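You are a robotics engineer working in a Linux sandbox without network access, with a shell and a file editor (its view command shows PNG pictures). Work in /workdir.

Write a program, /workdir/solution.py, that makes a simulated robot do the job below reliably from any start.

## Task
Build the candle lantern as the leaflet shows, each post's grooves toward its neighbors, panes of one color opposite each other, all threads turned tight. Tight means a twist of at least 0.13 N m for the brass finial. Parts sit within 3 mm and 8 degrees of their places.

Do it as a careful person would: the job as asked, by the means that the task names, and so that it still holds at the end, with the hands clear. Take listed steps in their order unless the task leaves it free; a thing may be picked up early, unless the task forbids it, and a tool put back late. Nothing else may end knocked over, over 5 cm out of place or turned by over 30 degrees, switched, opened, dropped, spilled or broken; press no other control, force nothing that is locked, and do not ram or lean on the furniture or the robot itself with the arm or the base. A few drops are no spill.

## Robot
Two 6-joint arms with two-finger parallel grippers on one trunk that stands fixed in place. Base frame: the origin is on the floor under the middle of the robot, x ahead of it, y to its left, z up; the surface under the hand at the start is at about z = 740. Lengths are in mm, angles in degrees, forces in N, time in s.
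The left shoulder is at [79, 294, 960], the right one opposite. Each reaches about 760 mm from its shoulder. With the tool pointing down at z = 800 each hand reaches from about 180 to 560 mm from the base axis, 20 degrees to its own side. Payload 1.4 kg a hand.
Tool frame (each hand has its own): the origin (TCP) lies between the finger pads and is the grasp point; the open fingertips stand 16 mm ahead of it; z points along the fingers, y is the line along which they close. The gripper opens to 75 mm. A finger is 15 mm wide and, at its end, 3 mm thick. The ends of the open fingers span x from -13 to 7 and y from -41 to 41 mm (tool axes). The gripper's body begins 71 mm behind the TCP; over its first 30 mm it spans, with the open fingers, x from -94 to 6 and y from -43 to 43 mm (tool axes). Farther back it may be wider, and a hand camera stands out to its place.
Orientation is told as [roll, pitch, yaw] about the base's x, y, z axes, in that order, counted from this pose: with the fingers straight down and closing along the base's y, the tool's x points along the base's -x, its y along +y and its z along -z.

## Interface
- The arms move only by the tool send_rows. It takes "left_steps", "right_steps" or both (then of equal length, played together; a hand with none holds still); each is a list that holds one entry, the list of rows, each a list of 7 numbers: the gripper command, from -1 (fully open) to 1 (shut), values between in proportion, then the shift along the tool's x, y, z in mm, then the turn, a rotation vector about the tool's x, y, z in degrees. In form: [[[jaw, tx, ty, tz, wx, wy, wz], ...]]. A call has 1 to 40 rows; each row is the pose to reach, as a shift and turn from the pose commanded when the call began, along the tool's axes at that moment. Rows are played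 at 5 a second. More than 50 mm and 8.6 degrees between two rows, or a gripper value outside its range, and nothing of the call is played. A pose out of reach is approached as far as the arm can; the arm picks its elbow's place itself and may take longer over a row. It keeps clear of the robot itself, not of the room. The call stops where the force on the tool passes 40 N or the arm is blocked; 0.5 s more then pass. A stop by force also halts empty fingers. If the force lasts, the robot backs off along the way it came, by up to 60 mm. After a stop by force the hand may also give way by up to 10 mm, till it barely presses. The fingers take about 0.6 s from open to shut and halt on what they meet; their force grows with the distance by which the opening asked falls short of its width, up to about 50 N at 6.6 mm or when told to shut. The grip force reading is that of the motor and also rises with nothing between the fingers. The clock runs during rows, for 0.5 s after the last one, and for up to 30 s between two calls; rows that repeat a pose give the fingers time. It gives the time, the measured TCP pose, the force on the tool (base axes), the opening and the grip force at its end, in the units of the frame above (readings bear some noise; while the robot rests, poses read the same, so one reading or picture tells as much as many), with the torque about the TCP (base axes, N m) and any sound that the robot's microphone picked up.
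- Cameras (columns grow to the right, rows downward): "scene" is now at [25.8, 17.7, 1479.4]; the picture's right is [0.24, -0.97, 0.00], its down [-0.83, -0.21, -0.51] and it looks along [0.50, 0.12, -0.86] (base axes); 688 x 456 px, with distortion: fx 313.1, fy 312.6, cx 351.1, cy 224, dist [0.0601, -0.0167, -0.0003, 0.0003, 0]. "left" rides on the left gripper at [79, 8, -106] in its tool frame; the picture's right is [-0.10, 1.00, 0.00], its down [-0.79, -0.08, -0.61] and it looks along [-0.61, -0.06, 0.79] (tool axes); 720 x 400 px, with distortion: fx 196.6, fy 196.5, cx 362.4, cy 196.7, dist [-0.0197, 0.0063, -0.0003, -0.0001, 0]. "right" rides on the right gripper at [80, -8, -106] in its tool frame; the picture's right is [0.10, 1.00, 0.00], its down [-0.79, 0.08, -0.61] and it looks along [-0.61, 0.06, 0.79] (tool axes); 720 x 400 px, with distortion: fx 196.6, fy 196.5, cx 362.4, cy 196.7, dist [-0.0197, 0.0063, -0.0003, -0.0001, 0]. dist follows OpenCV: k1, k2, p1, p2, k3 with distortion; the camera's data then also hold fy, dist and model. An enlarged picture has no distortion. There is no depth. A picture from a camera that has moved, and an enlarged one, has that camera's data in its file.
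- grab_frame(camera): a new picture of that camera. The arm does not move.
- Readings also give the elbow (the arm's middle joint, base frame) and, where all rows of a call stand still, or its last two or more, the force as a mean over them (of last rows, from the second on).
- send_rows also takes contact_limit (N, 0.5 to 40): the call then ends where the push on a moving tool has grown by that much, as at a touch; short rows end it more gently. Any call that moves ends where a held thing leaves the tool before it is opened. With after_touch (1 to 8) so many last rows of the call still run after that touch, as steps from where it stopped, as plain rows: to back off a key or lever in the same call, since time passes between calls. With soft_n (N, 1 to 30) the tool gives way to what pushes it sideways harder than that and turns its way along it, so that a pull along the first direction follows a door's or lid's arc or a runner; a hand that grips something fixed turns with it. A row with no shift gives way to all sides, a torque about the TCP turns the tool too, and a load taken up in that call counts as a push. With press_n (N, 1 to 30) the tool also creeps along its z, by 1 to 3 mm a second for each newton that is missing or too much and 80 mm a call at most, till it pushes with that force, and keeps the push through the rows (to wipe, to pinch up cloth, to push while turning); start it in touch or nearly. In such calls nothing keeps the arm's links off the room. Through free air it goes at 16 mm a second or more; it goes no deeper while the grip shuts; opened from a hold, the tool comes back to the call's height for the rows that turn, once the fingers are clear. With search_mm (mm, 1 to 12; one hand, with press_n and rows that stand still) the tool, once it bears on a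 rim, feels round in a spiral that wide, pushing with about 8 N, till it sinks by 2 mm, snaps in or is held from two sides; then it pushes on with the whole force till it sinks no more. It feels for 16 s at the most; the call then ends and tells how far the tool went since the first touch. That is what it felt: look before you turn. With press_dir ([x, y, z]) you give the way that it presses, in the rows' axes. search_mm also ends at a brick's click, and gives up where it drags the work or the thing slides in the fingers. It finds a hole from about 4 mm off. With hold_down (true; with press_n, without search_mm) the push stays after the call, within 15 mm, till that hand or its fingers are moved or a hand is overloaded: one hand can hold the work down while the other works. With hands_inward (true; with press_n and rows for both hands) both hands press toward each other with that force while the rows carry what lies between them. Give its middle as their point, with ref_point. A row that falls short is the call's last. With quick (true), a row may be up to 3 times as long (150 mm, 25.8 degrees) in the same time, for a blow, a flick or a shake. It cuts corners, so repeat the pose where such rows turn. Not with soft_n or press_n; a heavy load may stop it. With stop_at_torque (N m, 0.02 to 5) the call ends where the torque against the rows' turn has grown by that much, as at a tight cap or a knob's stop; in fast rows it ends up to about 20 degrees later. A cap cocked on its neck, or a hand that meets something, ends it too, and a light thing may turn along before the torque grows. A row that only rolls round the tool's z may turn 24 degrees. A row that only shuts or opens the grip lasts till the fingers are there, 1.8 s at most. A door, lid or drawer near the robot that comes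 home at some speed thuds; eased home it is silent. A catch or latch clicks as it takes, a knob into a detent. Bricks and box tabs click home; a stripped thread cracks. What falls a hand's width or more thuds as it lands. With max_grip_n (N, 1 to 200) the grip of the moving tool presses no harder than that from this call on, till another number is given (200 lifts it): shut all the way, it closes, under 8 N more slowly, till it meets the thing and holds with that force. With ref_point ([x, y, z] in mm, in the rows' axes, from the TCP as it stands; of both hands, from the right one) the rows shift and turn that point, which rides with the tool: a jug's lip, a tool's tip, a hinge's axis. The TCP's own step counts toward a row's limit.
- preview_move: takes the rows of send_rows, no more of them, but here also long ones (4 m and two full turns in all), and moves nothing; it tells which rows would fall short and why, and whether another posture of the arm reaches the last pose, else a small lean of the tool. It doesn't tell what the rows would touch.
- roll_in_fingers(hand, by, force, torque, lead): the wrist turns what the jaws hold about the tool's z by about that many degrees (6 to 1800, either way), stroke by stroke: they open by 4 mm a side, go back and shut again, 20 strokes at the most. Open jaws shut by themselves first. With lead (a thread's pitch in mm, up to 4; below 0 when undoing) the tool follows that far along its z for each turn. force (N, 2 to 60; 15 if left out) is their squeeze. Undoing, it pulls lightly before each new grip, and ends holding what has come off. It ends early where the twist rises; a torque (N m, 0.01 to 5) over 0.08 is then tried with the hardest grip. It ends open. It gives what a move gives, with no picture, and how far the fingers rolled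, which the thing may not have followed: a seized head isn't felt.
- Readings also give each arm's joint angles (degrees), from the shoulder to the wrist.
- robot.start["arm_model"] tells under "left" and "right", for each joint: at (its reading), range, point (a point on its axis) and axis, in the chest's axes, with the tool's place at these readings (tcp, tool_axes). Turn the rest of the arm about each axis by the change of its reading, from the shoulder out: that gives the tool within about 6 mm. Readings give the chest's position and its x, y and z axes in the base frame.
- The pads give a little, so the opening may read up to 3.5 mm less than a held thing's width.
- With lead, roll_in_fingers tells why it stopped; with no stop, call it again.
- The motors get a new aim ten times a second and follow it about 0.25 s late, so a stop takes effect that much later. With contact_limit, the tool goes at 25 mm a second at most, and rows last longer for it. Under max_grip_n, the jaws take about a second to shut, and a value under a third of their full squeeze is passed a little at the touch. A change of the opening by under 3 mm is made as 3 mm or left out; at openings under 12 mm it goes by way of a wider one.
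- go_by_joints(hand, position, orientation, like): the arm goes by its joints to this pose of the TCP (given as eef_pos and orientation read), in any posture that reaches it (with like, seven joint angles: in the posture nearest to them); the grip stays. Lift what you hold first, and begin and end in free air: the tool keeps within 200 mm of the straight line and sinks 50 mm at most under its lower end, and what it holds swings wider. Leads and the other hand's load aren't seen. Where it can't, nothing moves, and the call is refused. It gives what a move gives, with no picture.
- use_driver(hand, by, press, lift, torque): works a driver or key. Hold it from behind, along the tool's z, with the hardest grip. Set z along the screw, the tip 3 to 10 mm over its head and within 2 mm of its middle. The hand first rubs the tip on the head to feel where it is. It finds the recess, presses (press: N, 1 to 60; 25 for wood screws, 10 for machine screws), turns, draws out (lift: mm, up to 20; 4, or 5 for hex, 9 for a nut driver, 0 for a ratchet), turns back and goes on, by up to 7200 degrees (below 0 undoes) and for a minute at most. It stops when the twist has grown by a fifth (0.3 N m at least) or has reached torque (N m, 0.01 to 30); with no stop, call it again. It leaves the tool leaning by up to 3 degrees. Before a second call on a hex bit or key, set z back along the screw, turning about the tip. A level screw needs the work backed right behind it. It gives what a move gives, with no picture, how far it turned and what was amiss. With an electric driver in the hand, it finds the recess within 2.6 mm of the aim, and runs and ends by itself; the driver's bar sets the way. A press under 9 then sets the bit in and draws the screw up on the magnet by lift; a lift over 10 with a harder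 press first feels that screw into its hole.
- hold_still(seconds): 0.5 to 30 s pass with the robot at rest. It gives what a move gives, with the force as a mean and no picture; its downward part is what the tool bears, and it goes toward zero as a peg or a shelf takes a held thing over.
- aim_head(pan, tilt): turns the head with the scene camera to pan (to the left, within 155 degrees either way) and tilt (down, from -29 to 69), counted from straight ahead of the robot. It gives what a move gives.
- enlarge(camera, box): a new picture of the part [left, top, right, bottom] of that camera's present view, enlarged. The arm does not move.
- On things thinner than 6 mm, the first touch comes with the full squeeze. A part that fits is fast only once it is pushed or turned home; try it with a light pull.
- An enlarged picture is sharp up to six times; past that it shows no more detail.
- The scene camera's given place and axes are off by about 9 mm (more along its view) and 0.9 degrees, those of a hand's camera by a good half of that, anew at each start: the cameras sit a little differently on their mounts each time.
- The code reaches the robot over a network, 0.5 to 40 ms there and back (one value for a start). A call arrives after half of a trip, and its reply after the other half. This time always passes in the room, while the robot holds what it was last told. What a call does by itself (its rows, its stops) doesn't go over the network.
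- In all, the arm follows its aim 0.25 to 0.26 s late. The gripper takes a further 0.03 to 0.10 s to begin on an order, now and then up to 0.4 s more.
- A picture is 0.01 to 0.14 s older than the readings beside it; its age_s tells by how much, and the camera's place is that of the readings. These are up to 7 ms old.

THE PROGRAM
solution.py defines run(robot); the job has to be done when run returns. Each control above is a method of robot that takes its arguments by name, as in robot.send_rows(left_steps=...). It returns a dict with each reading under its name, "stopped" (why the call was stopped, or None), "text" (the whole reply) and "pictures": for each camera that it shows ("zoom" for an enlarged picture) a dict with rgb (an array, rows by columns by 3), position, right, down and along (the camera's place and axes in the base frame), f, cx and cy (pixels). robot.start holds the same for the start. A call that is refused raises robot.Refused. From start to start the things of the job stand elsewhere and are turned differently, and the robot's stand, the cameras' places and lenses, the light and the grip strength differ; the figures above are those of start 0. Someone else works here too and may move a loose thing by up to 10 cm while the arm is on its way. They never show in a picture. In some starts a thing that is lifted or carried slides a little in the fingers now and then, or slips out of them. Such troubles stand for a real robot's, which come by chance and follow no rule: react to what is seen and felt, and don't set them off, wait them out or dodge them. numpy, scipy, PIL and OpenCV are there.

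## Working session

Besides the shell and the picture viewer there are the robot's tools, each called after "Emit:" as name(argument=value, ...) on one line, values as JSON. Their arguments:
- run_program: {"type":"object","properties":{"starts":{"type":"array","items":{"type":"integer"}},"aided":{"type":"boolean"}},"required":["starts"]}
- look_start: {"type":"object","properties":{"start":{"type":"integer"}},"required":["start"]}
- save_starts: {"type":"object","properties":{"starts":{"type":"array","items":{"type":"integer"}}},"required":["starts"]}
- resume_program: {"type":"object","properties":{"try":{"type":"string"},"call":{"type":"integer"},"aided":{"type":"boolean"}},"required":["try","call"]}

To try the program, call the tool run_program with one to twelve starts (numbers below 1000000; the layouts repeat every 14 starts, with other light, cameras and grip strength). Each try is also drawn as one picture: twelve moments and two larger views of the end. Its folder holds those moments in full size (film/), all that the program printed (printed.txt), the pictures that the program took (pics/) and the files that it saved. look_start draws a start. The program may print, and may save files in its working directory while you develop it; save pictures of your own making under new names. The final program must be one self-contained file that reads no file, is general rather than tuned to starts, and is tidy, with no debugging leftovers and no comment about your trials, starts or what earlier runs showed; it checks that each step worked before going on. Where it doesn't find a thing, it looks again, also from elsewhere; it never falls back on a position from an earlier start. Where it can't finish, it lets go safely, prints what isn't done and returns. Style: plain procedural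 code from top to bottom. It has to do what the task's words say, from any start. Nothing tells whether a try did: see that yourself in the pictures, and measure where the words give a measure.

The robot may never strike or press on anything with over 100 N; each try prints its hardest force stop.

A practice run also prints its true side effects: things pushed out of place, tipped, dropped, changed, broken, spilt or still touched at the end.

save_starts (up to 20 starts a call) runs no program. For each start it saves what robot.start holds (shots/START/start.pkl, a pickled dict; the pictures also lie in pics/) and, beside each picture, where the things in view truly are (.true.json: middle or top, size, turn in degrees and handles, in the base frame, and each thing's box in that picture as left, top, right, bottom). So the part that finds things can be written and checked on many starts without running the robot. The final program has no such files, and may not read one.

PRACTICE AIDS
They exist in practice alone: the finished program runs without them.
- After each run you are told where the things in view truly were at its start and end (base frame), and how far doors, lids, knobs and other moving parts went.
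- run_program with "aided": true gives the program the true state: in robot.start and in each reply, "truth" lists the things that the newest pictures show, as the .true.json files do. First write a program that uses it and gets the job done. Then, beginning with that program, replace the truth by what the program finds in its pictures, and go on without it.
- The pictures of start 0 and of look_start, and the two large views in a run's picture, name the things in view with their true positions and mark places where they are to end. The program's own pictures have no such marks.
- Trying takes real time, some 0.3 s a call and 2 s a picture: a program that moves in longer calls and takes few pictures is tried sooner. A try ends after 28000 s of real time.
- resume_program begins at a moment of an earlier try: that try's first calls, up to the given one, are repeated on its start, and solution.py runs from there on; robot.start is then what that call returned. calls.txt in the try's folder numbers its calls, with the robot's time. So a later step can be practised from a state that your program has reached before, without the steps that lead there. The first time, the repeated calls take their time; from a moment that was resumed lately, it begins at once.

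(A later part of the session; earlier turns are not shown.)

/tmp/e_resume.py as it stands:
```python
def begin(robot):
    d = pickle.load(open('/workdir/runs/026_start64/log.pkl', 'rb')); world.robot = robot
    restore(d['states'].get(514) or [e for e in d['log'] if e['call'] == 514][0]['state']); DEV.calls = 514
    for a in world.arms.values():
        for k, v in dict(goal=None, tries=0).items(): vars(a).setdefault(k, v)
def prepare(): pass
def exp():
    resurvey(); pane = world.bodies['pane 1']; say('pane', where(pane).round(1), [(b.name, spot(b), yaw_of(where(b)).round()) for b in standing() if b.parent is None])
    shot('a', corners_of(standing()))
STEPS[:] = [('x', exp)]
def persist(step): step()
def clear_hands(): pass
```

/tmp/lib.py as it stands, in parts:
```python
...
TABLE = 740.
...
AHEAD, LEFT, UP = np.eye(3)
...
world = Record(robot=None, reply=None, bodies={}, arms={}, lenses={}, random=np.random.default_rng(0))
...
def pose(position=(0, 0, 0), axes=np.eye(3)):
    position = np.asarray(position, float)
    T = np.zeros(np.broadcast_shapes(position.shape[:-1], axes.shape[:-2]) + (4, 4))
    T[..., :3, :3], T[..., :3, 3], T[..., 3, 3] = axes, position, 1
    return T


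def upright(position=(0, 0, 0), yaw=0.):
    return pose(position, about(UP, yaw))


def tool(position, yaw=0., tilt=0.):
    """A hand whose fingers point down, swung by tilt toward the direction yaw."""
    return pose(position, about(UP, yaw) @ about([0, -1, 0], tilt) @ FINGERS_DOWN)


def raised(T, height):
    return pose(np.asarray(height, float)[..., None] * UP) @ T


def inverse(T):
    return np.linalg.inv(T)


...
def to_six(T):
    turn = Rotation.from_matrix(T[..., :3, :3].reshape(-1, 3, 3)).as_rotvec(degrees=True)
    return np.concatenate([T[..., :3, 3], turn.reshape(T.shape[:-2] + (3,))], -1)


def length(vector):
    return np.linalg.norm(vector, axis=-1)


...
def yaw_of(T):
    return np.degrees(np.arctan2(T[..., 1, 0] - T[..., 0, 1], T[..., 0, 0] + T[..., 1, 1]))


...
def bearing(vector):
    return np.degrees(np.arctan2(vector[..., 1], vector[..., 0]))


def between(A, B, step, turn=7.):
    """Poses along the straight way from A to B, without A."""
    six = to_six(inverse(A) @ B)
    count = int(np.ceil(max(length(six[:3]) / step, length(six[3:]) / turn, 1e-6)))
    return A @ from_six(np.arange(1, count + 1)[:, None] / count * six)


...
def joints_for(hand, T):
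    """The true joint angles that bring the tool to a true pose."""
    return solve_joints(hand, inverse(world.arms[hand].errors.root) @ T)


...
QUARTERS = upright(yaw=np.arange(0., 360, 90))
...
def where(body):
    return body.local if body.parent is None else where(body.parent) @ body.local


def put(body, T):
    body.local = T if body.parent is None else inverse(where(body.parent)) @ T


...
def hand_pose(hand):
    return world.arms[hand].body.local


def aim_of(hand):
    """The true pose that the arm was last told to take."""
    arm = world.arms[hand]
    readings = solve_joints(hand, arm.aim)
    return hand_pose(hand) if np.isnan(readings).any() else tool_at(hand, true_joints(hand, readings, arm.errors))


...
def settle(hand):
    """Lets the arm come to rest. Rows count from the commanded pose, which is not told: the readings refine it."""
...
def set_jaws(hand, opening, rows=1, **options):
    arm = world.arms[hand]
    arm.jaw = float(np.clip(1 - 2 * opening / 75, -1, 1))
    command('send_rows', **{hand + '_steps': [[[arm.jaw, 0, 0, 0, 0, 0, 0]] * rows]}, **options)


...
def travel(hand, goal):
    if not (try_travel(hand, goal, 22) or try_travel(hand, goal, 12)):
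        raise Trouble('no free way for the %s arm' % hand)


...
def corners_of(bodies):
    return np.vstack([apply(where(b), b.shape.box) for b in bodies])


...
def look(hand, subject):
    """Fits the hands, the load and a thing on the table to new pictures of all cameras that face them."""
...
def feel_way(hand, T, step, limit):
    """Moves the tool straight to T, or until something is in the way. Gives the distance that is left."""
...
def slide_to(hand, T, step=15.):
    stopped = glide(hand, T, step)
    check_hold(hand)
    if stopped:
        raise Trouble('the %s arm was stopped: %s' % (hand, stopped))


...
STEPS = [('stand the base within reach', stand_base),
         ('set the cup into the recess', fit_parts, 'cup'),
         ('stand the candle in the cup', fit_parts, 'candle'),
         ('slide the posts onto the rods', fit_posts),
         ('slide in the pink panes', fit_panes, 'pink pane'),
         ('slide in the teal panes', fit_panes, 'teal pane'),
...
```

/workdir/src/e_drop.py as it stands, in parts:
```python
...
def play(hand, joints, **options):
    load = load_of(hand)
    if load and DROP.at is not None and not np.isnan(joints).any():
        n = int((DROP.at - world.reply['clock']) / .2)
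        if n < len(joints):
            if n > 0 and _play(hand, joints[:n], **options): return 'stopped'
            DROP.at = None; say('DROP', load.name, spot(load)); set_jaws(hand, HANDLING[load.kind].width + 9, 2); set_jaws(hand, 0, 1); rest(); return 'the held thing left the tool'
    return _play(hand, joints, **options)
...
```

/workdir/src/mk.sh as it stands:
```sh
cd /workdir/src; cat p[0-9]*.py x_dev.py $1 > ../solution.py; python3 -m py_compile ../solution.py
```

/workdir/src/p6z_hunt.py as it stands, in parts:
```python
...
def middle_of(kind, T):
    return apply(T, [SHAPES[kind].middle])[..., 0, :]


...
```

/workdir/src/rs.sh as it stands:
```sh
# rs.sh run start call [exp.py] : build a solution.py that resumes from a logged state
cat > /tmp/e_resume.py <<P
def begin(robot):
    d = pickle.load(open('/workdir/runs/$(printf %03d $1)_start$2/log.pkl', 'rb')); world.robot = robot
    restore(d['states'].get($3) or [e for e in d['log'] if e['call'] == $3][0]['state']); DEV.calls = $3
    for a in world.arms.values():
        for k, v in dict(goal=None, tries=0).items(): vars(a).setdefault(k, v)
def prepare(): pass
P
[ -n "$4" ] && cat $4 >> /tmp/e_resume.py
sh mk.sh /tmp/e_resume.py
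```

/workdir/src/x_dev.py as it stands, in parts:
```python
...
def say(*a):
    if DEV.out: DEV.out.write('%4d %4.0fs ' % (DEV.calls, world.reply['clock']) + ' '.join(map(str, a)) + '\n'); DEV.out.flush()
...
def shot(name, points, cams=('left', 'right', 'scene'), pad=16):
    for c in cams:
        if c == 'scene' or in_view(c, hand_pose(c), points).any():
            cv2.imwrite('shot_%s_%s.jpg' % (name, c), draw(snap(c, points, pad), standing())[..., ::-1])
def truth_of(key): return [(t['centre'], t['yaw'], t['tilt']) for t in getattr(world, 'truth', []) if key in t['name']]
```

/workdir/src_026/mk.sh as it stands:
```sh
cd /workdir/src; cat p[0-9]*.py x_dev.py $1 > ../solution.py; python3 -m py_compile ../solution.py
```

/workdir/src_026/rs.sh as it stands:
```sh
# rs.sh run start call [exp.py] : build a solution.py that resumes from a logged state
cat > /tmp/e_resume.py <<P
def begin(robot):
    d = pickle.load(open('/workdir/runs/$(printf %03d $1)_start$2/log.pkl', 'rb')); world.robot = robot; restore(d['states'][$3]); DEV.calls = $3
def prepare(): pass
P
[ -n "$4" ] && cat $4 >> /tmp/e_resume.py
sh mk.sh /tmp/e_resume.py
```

```bash
cd /workdir/src; cat > e_pane2.py <<'E'
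def tips(point, yaw, tilt): return tool(point, yaw, tilt) @ pose((-5 * np.sign(tilt), 0, -16))
def exp():
    pane, base, hand = world.bodies['pane 2'], world.bodies['base'], 'left'; arm = world.arms[hand]
    say('base', to_six(where(base)))
    mid = middle_of(pane.kind, where(pane)); T = tips((*mid[:2], TABLE + 5), 0, 10)
    set_jaws(hand, 60); travel(hand, joints_for(hand, raised(T, 50))); look(hand, pane); say('pane', middle_of(pane.kind, where(pane)), truth_of('teal'))
    start = where(pane); mid = middle_of(pane.kind, start); T = tips((*mid[:2], TABLE + 5), 0, 10)
    slide_to(hand, raised(T, 10)); say('left', feel_way(hand, raised(T, -5), 1.5, 3), hand_pose(hand)[2, 3] - T[2, 3], arm.force)
    wall = min(where(base) @ QUARTERS @ pose((0, 70, 0)), key=lambda W: length(W[:3, 3] - mid))
    goal = wall @ pose((0, 6, 0)); now = upright((*start[:2, 3], TABLE), bearing(start[:3, 2]) - 90)
    for g in (upright((330, 140, TABLE), 25), goal):
        way = between(now, g, 8, 3) @ inverse(now) @ aim_of(hand)
        r = play(hand, joints_for(hand, way), press_n=4, press_dir=(aim_of(hand)[:3, :3].T @ -UP).tolist())
        say('drag', r, arm.force, hand_pose(hand)[2, 3] - T[2, 3], world.reply['text'].splitlines()[-3:]); put(pane, g @ inverse(now) @ where(pane)); now = g
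        shot('b%d' % DEV.calls, corners_of([pane]), ['scene'], 8); say('want', middle_of(pane.kind, where(pane)), yaw_of(g), truth_of('teal'))
    slide_to(hand, raised(aim_of(hand), 40)); arm.rests = 0; settle(hand); look(hand, pane); say('pane', to_six(inverse(wall) @ where(pane)))
STEPS[:] = [('x', exp)]
def persist(step): step()
def clear_hands(): pass
E
sh rs.sh 29 84 256 e_pane2.py
```

```text
(no output)
```

Emit:
resume_program(try="029_start84", call=256, aided=true)

```text
start 84: the program ran to its end; ended at 373 s after 18 calls; force stops 0; side effects: none; picture: runs/030_start84/film.png
truly, at the start (base frame, mm): lantern base middle [500.0, 213.0, 820.0], turned -87.0 degrees; grooved post middle [552.0, 37.0, 814.0], turned -85.0 degrees; grooved post middle [556.0, -13.0, 814.0], turned -85.0 degrees; grooved post middle [561.0, -62.0, 814.0], turned -85.0 degrees; grooved post middle [565.0, -112.0, 814.0], turned -85.0 degrees; candle cup middle [603.0, 373.0, 749.0], turned -162.0 degrees; pillar candle middle [349.0, 234.0, 774.0], turned 71.0 degrees; pink pane middle [370.0, 373.0, 808.0], turned -53.0 degrees; teal pane middle [442.0, 427.0, 808.0], turned -53.0 degrees; pink pane middle [410.0, 403.0, 808.0], turned -53.0 degrees; teal pane middle [482.0, 456.0, 808.0], turned -53.0 degrees; top frame middle [356.0, -18.0, 745.0], turned -120.0 degrees; brass finial middle [415.0, -203.0, 752.0], turned -11.0 degrees; brass finial middle [615.0, 93.0, 752.0], turned 78.0 degrees; brass finial middle [497.0, -207.0, 752.0], turned 117.0 degrees; brass finial middle [669.0, -161.0, 752.0], turned -103.0 degrees
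truly, at the end (base frame, mm): lantern base middle [336.0, 2.0, 820.0], turned -91.0 degrees; grooved post middle [552.0, 37.0, 814.0], turned -85.0 degrees; grooved post middle [556.0, -13.0, 814.0], turned -85.0 degrees; grooved post middle [561.0, -62.0, 814.0], turned -85.0 degrees; grooved post middle [565.0, -112.0, 814.0], turned -85.0 degrees; candle cup middle [336.0, 2.0, 765.0], turned -149.0 degrees; pillar candle middle [336.0, 2.0, 794.0], turned 54.0 degrees; pink pane middle [370.0, 373.0, 808.0], turned -53.0 degrees; teal pane middle [339.0, 141.0, 742.0], turned -4.0 degrees; pink pane middle [410.0, 403.0, 808.0], turned -53.0 degrees; teal pane middle [482.0, 456.0, 808.0], turned -53.0 degrees; top frame middle [412.0, -383.0, 745.0], turned 150.0 degrees; brass finial middle [415.0, -203.0, 752.0], turned -11.0 degrees; brass finial middle [615.0, 93.0, 752.0], turned 78.0 degrees; brass finial middle [497.0, -207.0, 752.0], turned 117.0 degrees; brass finial middle [669.0, -161.0, 752.0], turned -103.0 degrees
```

```bash
cd /workdir/src; cat ../runs/030_start84/trace.txt | cut -c1-330
```

```text
 256  353s persist exp 
 256  353s base [329.7   6.3 740.   -0.   -0.  -91.2]
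 261  359s   look l n2 pane 2 0.87/404 drift 2.2/0.1 off 0.3 at [ 351.   158.1  741.5   -0.8 -126.2 -126.7]
 261  359s pane [350.5 217.6 741.8] [([355.0, 214.0, 742.0], 1.0, 90), ([482.0, 456.0, 808.0], -53.0, 2)]
 263  363s    STOP in row 10 touch  [0.5 0.3 2.7]
 263  363s   feel_way left 4.8 [0.5 0.3 2.7]
 263  363s left 4.810762398922488 -0.2282398996842403 [0.5 0.3 2.7]
 264  365s    ASTRAY [-10.7  -3.5   2.6   0.   -2.5   0.4] [ 22.6  19.3 136.9  13.1  97.9  47.8] [ 22.6  19.9 136.2  11.5  99.7  47. ] ["left joints allow a turn about the tool's z of: [180.0, -70.0]"]
 265  366s    ASTRAY [-10.6  -3.6   2.6   0.1  -2.5   0.3] [ 22.6  19.3 136.9  13.1  97.9  47.8] [ 22.6  19.8 136.3  11.4  99.7  47.1] []
 265  366s drag it fell short [1.7 1.6 6.8] -0.7843779190513942 ['chest position: [-0.1, 0.0, 959.9]', 'chest axes: [[1.0, 0.0, 0.0], [0.0, 1.0, 0.0], [0.0, 0.0, 1.0]]', 'head pan, tilt: [5.0, 55.1]']
 266  366s want [304.9 193.9 741.8] 25.0 [([326.0, 195.0, 742.0], 18.0, 90), ([482.0, 456.0, 808.0], -53.0, 2), ([355.0, 214.0, 742.0], 1.0, 90)]
 267  369s    ASTRAY [11.   3.2 -3.1 -0.2  2.6 -0.7] [ 30.5  27.7 123.4  14.   96.4  29. ] [ 30.3  27.3 123.8  16.3  95.2  29.7] ["left joints allow a turn about the tool's z of: [150.0, -90.0]"]
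 268  370s    ASTRAY [10.9  3.1 -3.1 -0.2  2.6 -0.6] [ 30.5  27.7 123.4  14.   96.4  29. ] [ 30.3  27.4 123.7  16.3  95.2  29.6] []
 268  370s drag it fell short [-0.9  1.2  3. ] -0.19989567796960728 ['chest position: [-0.1, 0.0, 959.9]', 'chest axes: [[1.0, 0.0, 0.0], [0.0, 1.0, 0.0], [0.0, 0.0, 1.0]]', 'head pan, tilt: [5.0, 55.1]']
 269  370s want [332.6 141.8 741.8] -1.231805034388504 [([339.0, 141.0, 742.0], -4.0, 90), ([482.0, 456.0, 808.0], -53.0, 2), ([326.0, 195.0, 742.0], 18.0, 90)]
 274  373s   look l n2 pane 2 0.81/369 drift 1.1/0.1 off 0.1 at [329.4  83.9 741.8   6.2 125.  125.6]
 274  373s pane [ -2.    7.5   1.8   4.9 125.7 126.3]
 274  373s END real 218 cpu 1 MB 137
```

```bash
cd /workdir; wc -l src/*.py
```

```text
    40 src/e_drop.py
     6 src/e_pane0.py
    19 src/e_pane1.py
    19 src/e_pane2.py
    22 src/e_prev.py
    15 src/e_settle.py
    21 src/e_survey.py
    28 src/e_turn.py
     7 src/ed.py
    47 src/fake.py
   228 src/p1_kin.py
   251 src/p2_shapes.py
   295 src/p3_move.py
   318 src/p4_see.py
   253 src/p5_find.py
    92 src/p6_cal.py
   283 src/p6z_hunt.py
   184 src/p7_plan.py
   255 src/p8_act.py
    90 src/p8z_turn.py
   288 src/p9_job.py
     7 src/plan_view.py
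     5 src/sv.py
    33 src/t_a.py
    26 src/t_b.py
    56 src/t_c.py
    59 src/t_c2.py
    56 src/t_c3.py
    18 src/t_d.py
    11 src/t_e.py
     4 src/t_f.py
    21 src/t_g.py
    13 src/t_h.py
     9 src/t_i.py
    13 src/t_j.py
    17 src/t_k.py
    27 src/t_l.py
    20 src/t_m.py
    30 src/t_n.py
    11 src/t_o.py
    13 src/t_p.py
    15 src/t_q.py
    14 src/t_r.py
    19 src/t_s.py
    22 src/t_t.py
     4 src/t_u.py
    25 src/t_v.py
    16 src/t_w.py
   130 src/x_dev.py
  3455 total
```

```bash
cd /workdir/src; cat p1_kin.py p2_shapes.py
```

```text
"""Builds the candle lantern.

The program keeps a small model of the table: each thing has a shape and a pose, and the poses are fitted to the
edges and colours in the pictures. Both arms are first calibrated against that model. Each part is then taken,
lined up with its place under the eyes of the hand cameras, set in by feel and checked.
Lengths are in mm, angles in degrees, forces in N. A pose is a 4 x 4 matrix.
"""
from functools import lru_cache
from types import SimpleNamespace as Record

import cv2
import numpy as np
from scipy.optimize import least_squares
from scipy.sparse.csgraph import dijkstra
from scipy.spatial import ConvexHull, cKDTree
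from scipy.spatial.transform import Rotation

TABLE = 740.
PEDESTAL = np.array([162., 450., 862.])
SIDE = {'left': 1., 'right': -1.}
OTHER = {'left': 'right', 'right': 'left'}
JOINT_LOW = np.array([-148., -88., 25., -88., 2., -118.])
JOINT_HIGH = np.array([173., 118., 175., 88., 178., 118.])
# The usual size and the spread of an arm's errors, in the order of arm_errors.
ERROR_MEAN, ERROR_SPREAD = np.array([
    (0, 1), (.4, .7), (-.3, .9), (1, 2.5), (0, 2.2), (0, 2.5), (0, 15), (0, 10), (-1, 4), (0, .3), (-.95, .4), (0, .2),
    (0, 3), (0, 5), (0, 7), (0, .5), (0, .4), (0, .4),
    (0, .01), (.04, .02), (.1, .1), (.23, .2), (.12, .2), (0, .01), (0, .01), (.02, .03), (0, .02), (.17, .12), (.24, .15), (0, .01)]).T
AHEAD, LEFT, UP = np.eye(3)
FINGERS_DOWN = np.diag([-1., 1., -1.])

world = Record(robot=None, reply=None, bodies={}, arms={}, lenses={}, random=np.random.default_rng(0))


class Trouble(Exception):
    """A step did not go as planned. The suspect is a thing that may not lie as the model has it."""

    def __init__(self, text, suspect=None):
        super().__init__(text)
        self.suspect = suspect


# ---------------------------------------------------------------- poses

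def rotation(vector):
    vector = np.asarray(vector, float)
    matrices = Rotation.from_rotvec(vector.reshape(-1, 3), degrees=True).as_matrix()
    return matrices.reshape(vector.shape[:-1] + (3, 3))


def about(axis, angle):
    return rotation(np.asarray(angle, float)[..., None] * axis)


def pose(position=(0, 0, 0), axes=np.eye(3)):
    position = np.asarray(position, float)
    T = np.zeros(np.broadcast_shapes(position.shape[:-1], axes.shape[:-2]) + (4, 4))
    T[..., :3, :3], T[..., :3, 3], T[..., 3, 3] = axes, position, 1
    return T


def upright(position=(0, 0, 0), yaw=0.):
    return pose(position, about(UP, yaw))


def tool(position, yaw=0., tilt=0.):
    """A hand whose fingers point down, swung by tilt toward the direction yaw."""
    return pose(position, about(UP, yaw) @ about([0, -1, 0], tilt) @ FINGERS_DOWN)


def raised(T, height):
    return pose(np.asarray(height, float)[..., None] * UP) @ T


def inverse(T):
    return np.linalg.inv(T)


def apply(T, points):
    return np.asarray(points, float) @ np.swapaxes(T[..., :3, :3], -1, -2) + T[..., None, :3, 3]


def from_six(six):
    six = np.asarray(six, float)
    return pose(six[..., :3], rotation(six[..., 3:]))


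def to_six(T):
    turn = Rotation.from_matrix(T[..., :3, :3].reshape(-1, 3, 3)).as_rotvec(degrees=True)
    return np.concatenate([T[..., :3, 3], turn.reshape(T.shape[:-2] + (3,))], -1)


def length(vector):
    return np.linalg.norm(vector, axis=-1)


def unit(vector):
    return vector / np.maximum(length(vector), 1e-9)[..., None]


def piecewise(function, items, size):
    """A function of many items, worked out in parts to spare memory."""
    return np.concatenate([function(items[i:i + size]) for i in range(0, max(len(items), 1), size)])


def wrap(angle, period=360.):
    return (angle + period / 2) % period - period / 2


def yaw_of(T):
    return np.degrees(np.arctan2(T[..., 1, 0] - T[..., 0, 1], T[..., 0, 0] + T[..., 1, 1]))


def lean_of(T):
    return np.degrees(np.arccos(np.clip(T[..., 2, 2], -1, 1)))


def bearing(vector):
    return np.degrees(np.arctan2(vector[..., 1], vector[..., 0]))


def between(A, B, step, turn=7.):
    """Poses along the straight way from A to B, without A."""
    six = to_six(inverse(A) @ B)
    count = int(np.ceil(max(length(six[:3]) / step, length(six[3:]) / turn, 1e-6)))
    return A @ from_six(np.arange(1, count + 1)[:, None] / count * six)


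# ---------------------------------------------------------------- arms

def shoulder(hand):
    return np.array([60., 300. * SIDE[hand], 960.])


def arm_plane(azimuth):
    """The normal of the arm's plane, and a function for the direction in it at an angle from the vertical."""
    ahead = about(UP, azimuth)
    return ahead[..., 1], lambda a: np.sin(np.radians(a))[..., None] * ahead[..., 0] + np.cos(np.radians(a))[..., None] * UP


def chain(hand, joints):
    """The pose of the tool, and the places of shoulder, elbow and the two wrist joints."""
    side = SIDE[hand]
    q = np.moveaxis(np.asarray(joints, float), -1, 0)
    normal, way = arm_plane(-side * q[0])
    root = shoulder(hand) + 20 * way(90.)
    elbow = root + 264 * way(q[1])
    bend = elbow + 245 * way(q[1] + q[2]) + 60 * way(q[1] + q[2] - 90)
    pitch = q[1] + q[2] + q[3]
    wrist = bend + 74 * way(pitch)
    axes = about(side * way(pitch - 90), q[4] - 90) @ np.stack([-way(pitch - 90), normal, way(pitch)], -1)
    axes = axes @ about(UP, -side * q[5])
    return pose(wrist + axes @ [44, 0, 166.6], axes), np.stack([root, elbow, bend, wrist], -2)


def solve_joints(hand, T):
    """The joint angles for a pose of the tool; not a number where it is out of reach."""
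    side = SIDE[hand]
    x, z = T[..., :3, 0], T[..., :3, 2]
    wrist = T[..., :3, 3] - 44 * x - 166.6 * z - shoulder(hand)
    azimuth = bearing(wrist)
    normal, way = arm_plane(azimuth)
    pitch = wrap(np.degrees(np.arctan2((z * way(90.)).sum(-1), z[..., 2])) - 108) + 108
    bend = wrist - 20 * way(90.) - 74 * way(pitch)
    forearm = np.hypot(245, 60)
    cosine = (length(bend) ** 2 - 264 ** 2 - forearm ** 2) / (2 * 264 * forearm)
    fold = np.arccos(np.where(np.abs(cosine) <= 1, cosine, np.nan))
    q1 = np.degrees(np.arctan2((bend * way(90.)).sum(-1), bend[..., 2])
                    - np.arctan2(forearm * np.sin(fold), 264 + forearm * cosine))
    q2 = np.degrees(fold + np.arctan2(60, 245))
    q4 = 90 + side * np.degrees(np.arcsin(np.clip((z * normal).sum(-1), -1, 1)))
    back = -way(pitch - 90)
    q5 = -side * np.degrees(np.arctan2((np.cross(back, x) * z).sum(-1), (back * x).sum(-1)))
    return np.stack([-side * azimuth, q1, q2, pitch - q1 - q2, q4, q5], -1)


def arm_errors(hand, errors):
    """What sets an arm's true pose apart from its readings: joint offsets, its root's pose, droop and camera mount."""
    root = pose(shoulder(hand)) @ from_six(errors[6:12]) @ pose(-shoulder(hand))
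    return Record(values=errors, offsets=errors[:6], root=root, mount=from_six(errors[12:18]), stretch=errors[18:24], play=errors[24:])


def deviation(hand, joints, errors):
    """By how much the true joint angles exceed the readings: the arm's weight bends the joints and takes up their play."""
    T, points = chain(hand, joints)
    _, way = arm_plane(-SIDE[hand] * joints[..., 0])
    weight = T[..., :3, :] @ (-30, 0, -110, 1)
    root, elbow, bend, far = np.moveaxis((np.concatenate([points[..., :3, :], weight[..., None, :]], -2) * way(90.)[..., None, :]).sum(-1), -1, 0)
    sideways = SIDE[hand] * (np.cross(UP, weight - points[..., 3, :]) * way(joints[..., 1:4].sum(-1) - 90)).sum(-1)
    moments = np.stack([0 * far, far + .8 * bend + elbow - 2.8 * root, far + .8 * bend - 1.8 * elbow, far - bend, sideways, 0 * far], -1) / 100
    return errors.offsets + errors.stretch * moments + errors.play * np.tanh(5 * moments)


def true_joints(hand, readings, errors):
    joints = readings + errors.offsets
    for _ in range(3):
        joints = readings + deviation(hand, joints, errors)
    return joints


def joints_for(hand, T):
    """The true joint angles that bring the tool to a true pose."""
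    return solve_joints(hand, inverse(world.arms[hand].errors.root) @ T)


def tool_at(hand, joints):
    return world.arms[hand].errors.root @ chain(hand, joints)[0]


def slack(hand, joints):
    """How far the joints are from their limits and the wrist from the shoulder's axis; negative out of reach."""
    both = np.stack([joints, joints - world.arms[hand].errors.offsets])
    upper, fore, pitch = np.moveaxis(np.radians(np.cumsum(joints[..., 1:4], -1)), -1, 0)
    wrist = 20 + 264 * np.sin(upper) + 245 * np.sin(fore) - 60 * np.cos(fore) + 74 * np.sin(pitch)
    return np.nan_to_num(np.minimum(np.minimum(both - JOINT_LOW, JOINT_HIGH - both).min((0, -1)), (wrist - 90) / 4), nan=-99.)


def along_links(points):
    share = np.linspace(0, 1, 6, endpoint=False)[:, None]
    links = [points[..., i:i + 1, :] * (1 - share) + points[..., i + 1:i + 2, :] * share for i in (0, 1)]
    return np.concatenate(links + [points[..., 2:, :]], -2)


def arm_balls(hand, joints):
    """The middles of balls of radius BALL that cover the arm from the shoulder to the wrist."""
    return along_links(apply(world.arms[hand].errors.root, chain(hand, joints)[1]))


# ---------------------------------------------------------------- shapes
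# A shape has convex solids (for hiding, colour and clearance) and the edges that show in pictures.

BALL = 52.
CORNERS = np.array([(1, 1), (-1, 1), (-1, -1), (1, -1)])
BASE_TOP, POCKET_FLOOR, RECESS_FLOOR, ROD_TOP, ROD_PITCH = 20., 15., 16., 159., 50.
POST_HEIGHT, PANE_HEIGHT, FRAME_HEIGHT, CUP_FLOOR = 124., 119., 10., 3.
HOLDER_TOP, RACK_FLOOR, RACK_TOP = 12., 8., 28.
SLOTS = (-67.5, -22.5, 22.5, 67.5)
PANES = ('pink pane', 'teal pane')
ROUND = ('cup', 'candle', 'finial')
QUARTERS = upright(yaw=np.arange(0., 360, 90))
PEG_SEATS = pose([(x, 0, HOLDER_TOP) for x in (-75, -25, 25, 75)])
SLOT_SEATS = pose([(0, y, RACK_FLOOR) for y in SLOTS])
# The places of the parts in the lantern. A finial's is where it stands on its rod before it is turned.
SEATS = {'cup': pose([(0, 0, RECESS_FLOOR)]),
         'candle': pose([(0, 0, RECESS_FLOOR + CUP_FLOOR)]),
         'post': QUARTERS @ pose((-ROD_PITCH, -ROD_PITCH, POCKET_FLOOR)),
         'frame': pose([(0, 0, POCKET_FLOOR + POST_HEIGHT)]),
         'finial': QUARTERS @ pose((-ROD_PITCH, -ROD_PITCH, ROD_TOP - 4.5)),
         **dict.fromkeys(PANES, QUARTERS @ pose((0, ROD_PITCH, BASE_TOP)))}


def rectangle(half_x, half_y, x=0., y=0.):
    return CORNERS * (half_x, half_y) + (x, y)


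def circle(radius, x=0., y=0., count=12):
    angle = np.arange(count) * 2 * np.pi / count
    return np.column_stack([x + radius * np.cos(angle), y + radius * np.sin(angle)])


def all_round(count):
    """Directions spread evenly over the sphere."""
    z, angle = np.linspace(-1, 1, count), 2.4 * np.arange(count)
    return np.column_stack([np.sqrt(1 - z ** 2) * np.cos(angle), np.sqrt(1 - z ** 2) * np.sin(angle), z])


def at_height(outline, z):
    return np.column_stack([outline, np.full(len(outline), z)])


def prism(outline, low, high):
    return np.vstack([at_height(outline, low), at_height(outline, high)])


def rim(outline, z):
    points = at_height(outline, z)
    return list(zip(points, np.roll(points, -1, 0)))


def ring(radius, z, x=0., y=0.):
    return rim(circle(radius, x, y, int(16 + 4 * radius)), z)


def cage(outline, low, high, bevel=.4):
    low, high = low + bevel, high - bevel
    return rim(outline, low) + rim(outline, high) + list(zip(at_height(outline, low), at_height(outline, high)))


def line_points(lines, spacing=1.):
    """Points along lines, and the direction of the line at each."""
    points, ways = [np.zeros((0, 3))], [np.zeros((0, 3))]
    for start, end in np.array(lines, float):
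        count = max(int(length(end - start) / spacing), 1)
        points.append(start + (end - start) * (np.arange(count)[:, None] + .5) / count)
        ways.append(np.tile((end - start) / length(end - start), (count, 1)))
    return np.vstack(points), np.vstack(ways)


def faces_of(corners):
    """The planes of a convex solid, as rows of normal and offset."""
    planes = ConvexHull(corners).equations
    return planes[np.unique(planes.round(4) + 0., axis=0, return_index=True)[1]]


def skin_of(corners, spacing=7.):
    """Points spread over a convex solid."""
    points = []
    for a, b, c in corners[ConvexHull(corners).simplices]:
        count = int(np.ceil(max(length(a - b), length(b - c), length(c - a)) / spacing * 1.5))
        i, j = np.array([(i, j) for i in range(count + 1) for j in range(count + 1 - i)]).T / count
        points.append(a + i[:, None] * (b - a) + j[:, None] * (c - a))
    points = np.vstack(points)
    return points[np.unique((points // spacing).astype(int), axis=0, return_index=True)[1]]


def shape(colour, solids, lines=(), tubes=(), balls=()):
    """Tubes are upright, as x, y, low, high and radius; balls lie on the axis, as height and radius."""
    outer = [prism(circle(r, x, y), low, high) for x, y, low, high, r in tubes]
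    outer += [all_round(12) * r + height * UP for height, r in balls]
    solids = [np.asarray(solid, float) for solid in solids] + outer
    corners = np.vstack(solids)
    low, high = corners.min(0), corners.max(0)
    skins = [skin_of(solid) for solid in solids]
    points, ways = line_points(lines) if len(lines) else (np.zeros((0, 3)),) * 2
    box = prism(rectangle(*(high - low)[:2] / 2, *(high + low)[:2] / 2), low[2], high[2])
    return Record(colour=colour, solids=solids, faces=[faces_of(solid) for solid in solids], skin=np.vstack(skins),
                  paint=np.vstack(skins[:max(len(solids) - len(outer), 1)]), points=points, ways=ways, tubes=tubes,
                  balls=balls, box=box, middle=(low + high) / 2, radius=length(high - low) / 2)


def base_shape():
    lines = cage(rectangle(69.8, 69.8), 0, BASE_TOP) + ring(26.1, BASE_TOP - .4)
    for x, y in CORNERS * ROD_PITCH:
        lines += rim(rectangle(10.85, 10.85, x, y), BASE_TOP - .4) + ring(1.5, ROD_TOP - .2, x, y)
    rods = [(x, y, BASE_TOP, ROD_TOP - 1, 2.25) for x, y in CORNERS * ROD_PITCH]
    return shape('walnut', [prism(rectangle(70, 70), 0, BASE_TOP)], lines, rods)


def frame_shape():
    lines = cage(rectangle(70, 70), 0, FRAME_HEIGHT) + cage(rectangle(38.2, 38.2), 0, FRAME_HEIGHT)
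    for x, y in CORNERS * ROD_PITCH:
        lines += ring(3.45, FRAME_HEIGHT - .4, x, y)
    bars = [rectangle(70, 16, 0, 54 * s) for s in (1, -1)] + [rectangle(16, 70, 54 * s, 0) for s in (1, -1)]
    return shape('walnut', [prism(bar, 0, FRAME_HEIGHT) for bar in bars], lines)


def post_shape(low=0.):
    """The grooves are in the faces toward +x and +y. Edges are kept from the height low on."""
    g, d = 3., 4.5
    outline = np.array([(-10, -10), (10, -10), (10, -g), (d, -g), (d, g), (10, g), (10, 10), (g, 10), (g, d), (-g, d),
                        (-g, 10), (-10, 10)])
    blocks = [rectangle((x + 10) / 2, (y + 10) / 2, (x - 10) / 2, (y - 10) / 2) for x, y in ((d, d), (10, -g), (-g, 10))]
    blocks.append(rectangle((10 - g) / 2, (10 - g) / 2, (10 + g) / 2, (10 + g) / 2))
    lines = cage(outline * .992, low, POST_HEIGHT)[len(outline) * (low > 0):] + ring(2.8, POST_HEIGHT)
    return shape('pine', [prism(block, low, POST_HEIGHT) for block in blocks], lines)


def block_shape(colour, blocks):
    return shape(colour, [prism(*block) for block in blocks], sum((cage(*block) for block in blocks), []))


def rack_shape():
    ridges = [(rectangle(55, 4.4, 0, y + 7.5 * s), RACK_FLOOR, RACK_TOP) for y in SLOTS for s in (1, -1)]
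    return block_shape('pine', [(rectangle(55, 90), 0, RACK_FLOOR)] + ridges)


def leaflet_shape():
    """A leaning board; its origin lies under the dark square of its view from above."""
    def on_board(points):
        return apply(pose((-101, -26, 1), about([1, 0, 0], 54)), at_height(np.array(points, float), 0))

    lines = [((-203, v), (203, v)) for v in (7, 94, 181, 268)] + [((u, 94), (u, 268)) for u in (-101, 101)]
    lines += [((u, 7), (u, 268)) for u in (-203, 0, 203)]
    for corners in (rectangle(210, 148.5, 0, 148.5), rectangle(35, 34.5, 101, 44)):
        lines += list(zip(corners, np.roll(corners, 1, 0)))
    board = on_board(rectangle(210, 148.5, 0, 148.5))
    form = shape('walnut', [np.vstack([board, board * (1, 1, 0)])], [on_board(line) for line in lines])
    form.paint = on_board(np.vstack([circle(radius, 101, 44, 24) for radius in (18, 24, 30)]))
    return form


@lru_cache
def hand_shape(side, opening):
    solids = [prism(rectangle(50, 43, -44), -90, -70), prism(circle(30, -44), -140, -90),
              prism(rectangle(14, 19, -81), -112, -90), prism(circle(50, -46), -200, -140),
              prism(rectangle(46, 9, 30, 5 * side), -132, -118), prism(rectangle(17, 14, 85, 8 * side), -141, -107)]
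    for s in (1, -1):
        flip = np.array([1, s, 1])
        sections = [(16, -6, 5, 2.5), (-6, -20, 7, 5.5), (-40, -60, 8, 19), (-56, -94, 8, 24), (-71, -94, 8, 24)]
        slices = [at_height(np.array([(x, opening / 2 + y) for x in (low, high) for y in (0, thick)]), z) * flip
                  for z, low, high, thick in sections]
        solids += [np.vstack(slices[:2]), np.vstack(slices[1:3]), np.vstack(slices[2:])]
    solids.append(prism(rectangle(50, opening / 2 + 1, -44), -71, -61))
    return shape('grey', solids)


SHAPES = {
    'base': base_shape(),
    'frame': frame_shape(),
    'post': post_shape(),
    'holder': block_shape('pine', [(rectangle(100, 28), 0, HOLDER_TOP)]),
    'rack': rack_shape(),
    'leaflet': leaflet_shape(),
    'pink pane': block_shape('pink', [(rectangle(44.5, 2.5), 0, PANE_HEIGHT)]),
    'teal pane': block_shape('teal', [(rectangle(44.5, 2.5), 0, PANE_HEIGHT)]),
    'cup': shape('brass', [], ring(24.7, .3) + ring(24.7, 18) + ring(22.4, 18), [(0, 0, 0, 18, 24.8)]),
    'candle': shape('ivory', [], ring(19.8, .3) + ring(19.7, 67.7), [(0, 0, 0, 68, 20)]),
    'finial': shape('brass', [], ring(10.6, .2) + ring(10.6, 12), [(0, 0, 0, 12, 10.7)], [(18.9, 6.3)]),
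}
POST_HEAD = post_shape(POST_HEIGHT - 8)


# ---------------------------------------------------------------- the model of the table
# A body lies at the pose "local" in its parent: on the table, in a holder, in the lantern or in a hand.

NOWHERE = pose((0, 0, -1e4))


def add_body(name, kind, local, parent=None):
    world.bodies[name] = Record(name=name, kind=kind, shape=SHAPES.get(kind), local=local, parent=parent,
                                last=None, fallen=False, tight=False)
    return world.bodies[name]


def where(body):
    return body.local if body.parent is None else where(body.parent) @ body.local


def put(body, T):
    body.local = T if body.parent is None else inverse(where(body.parent)) @ T


def attach(body, parent):
    T = where(body)
    body.parent = parent
    put(body, T)


def lineage(body):
    return [] if body is None else [body] + lineage(body.parent)


def family(root):
    """A body with all that it carries."""
    return [b for b in world.bodies.values() if b.shape and any(a is root for a in lineage(b))]


def things(*kinds):
    return [b for b in world.bodies.values() if b.kind in (kinds or SHAPES)]


def spot(body):
    return where(body)[:3, 3]


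def found(body):
    return spot(body)[2] > 0


def lose(body):
    """Notes that a body has to be looked for."""
    if found(body):
        body.last = where(body)
    body.parent, body.local, body.fallen, body.tight = None, NOWHERE, False, False


def skin_points(bodies):
    return np.vstack([apply(where(b), b.shape.skin) for b in bodies] + [np.zeros((0, 3))])


def standing_but(ignore):
    return [b for b in standing() if not any(b is i for i in ignore)]


def standing():
    """The things that are known to be on the table or on each other."""
    return [b for b in things() if found(b) and lineage(b)[-1].kind != 'hand']
```

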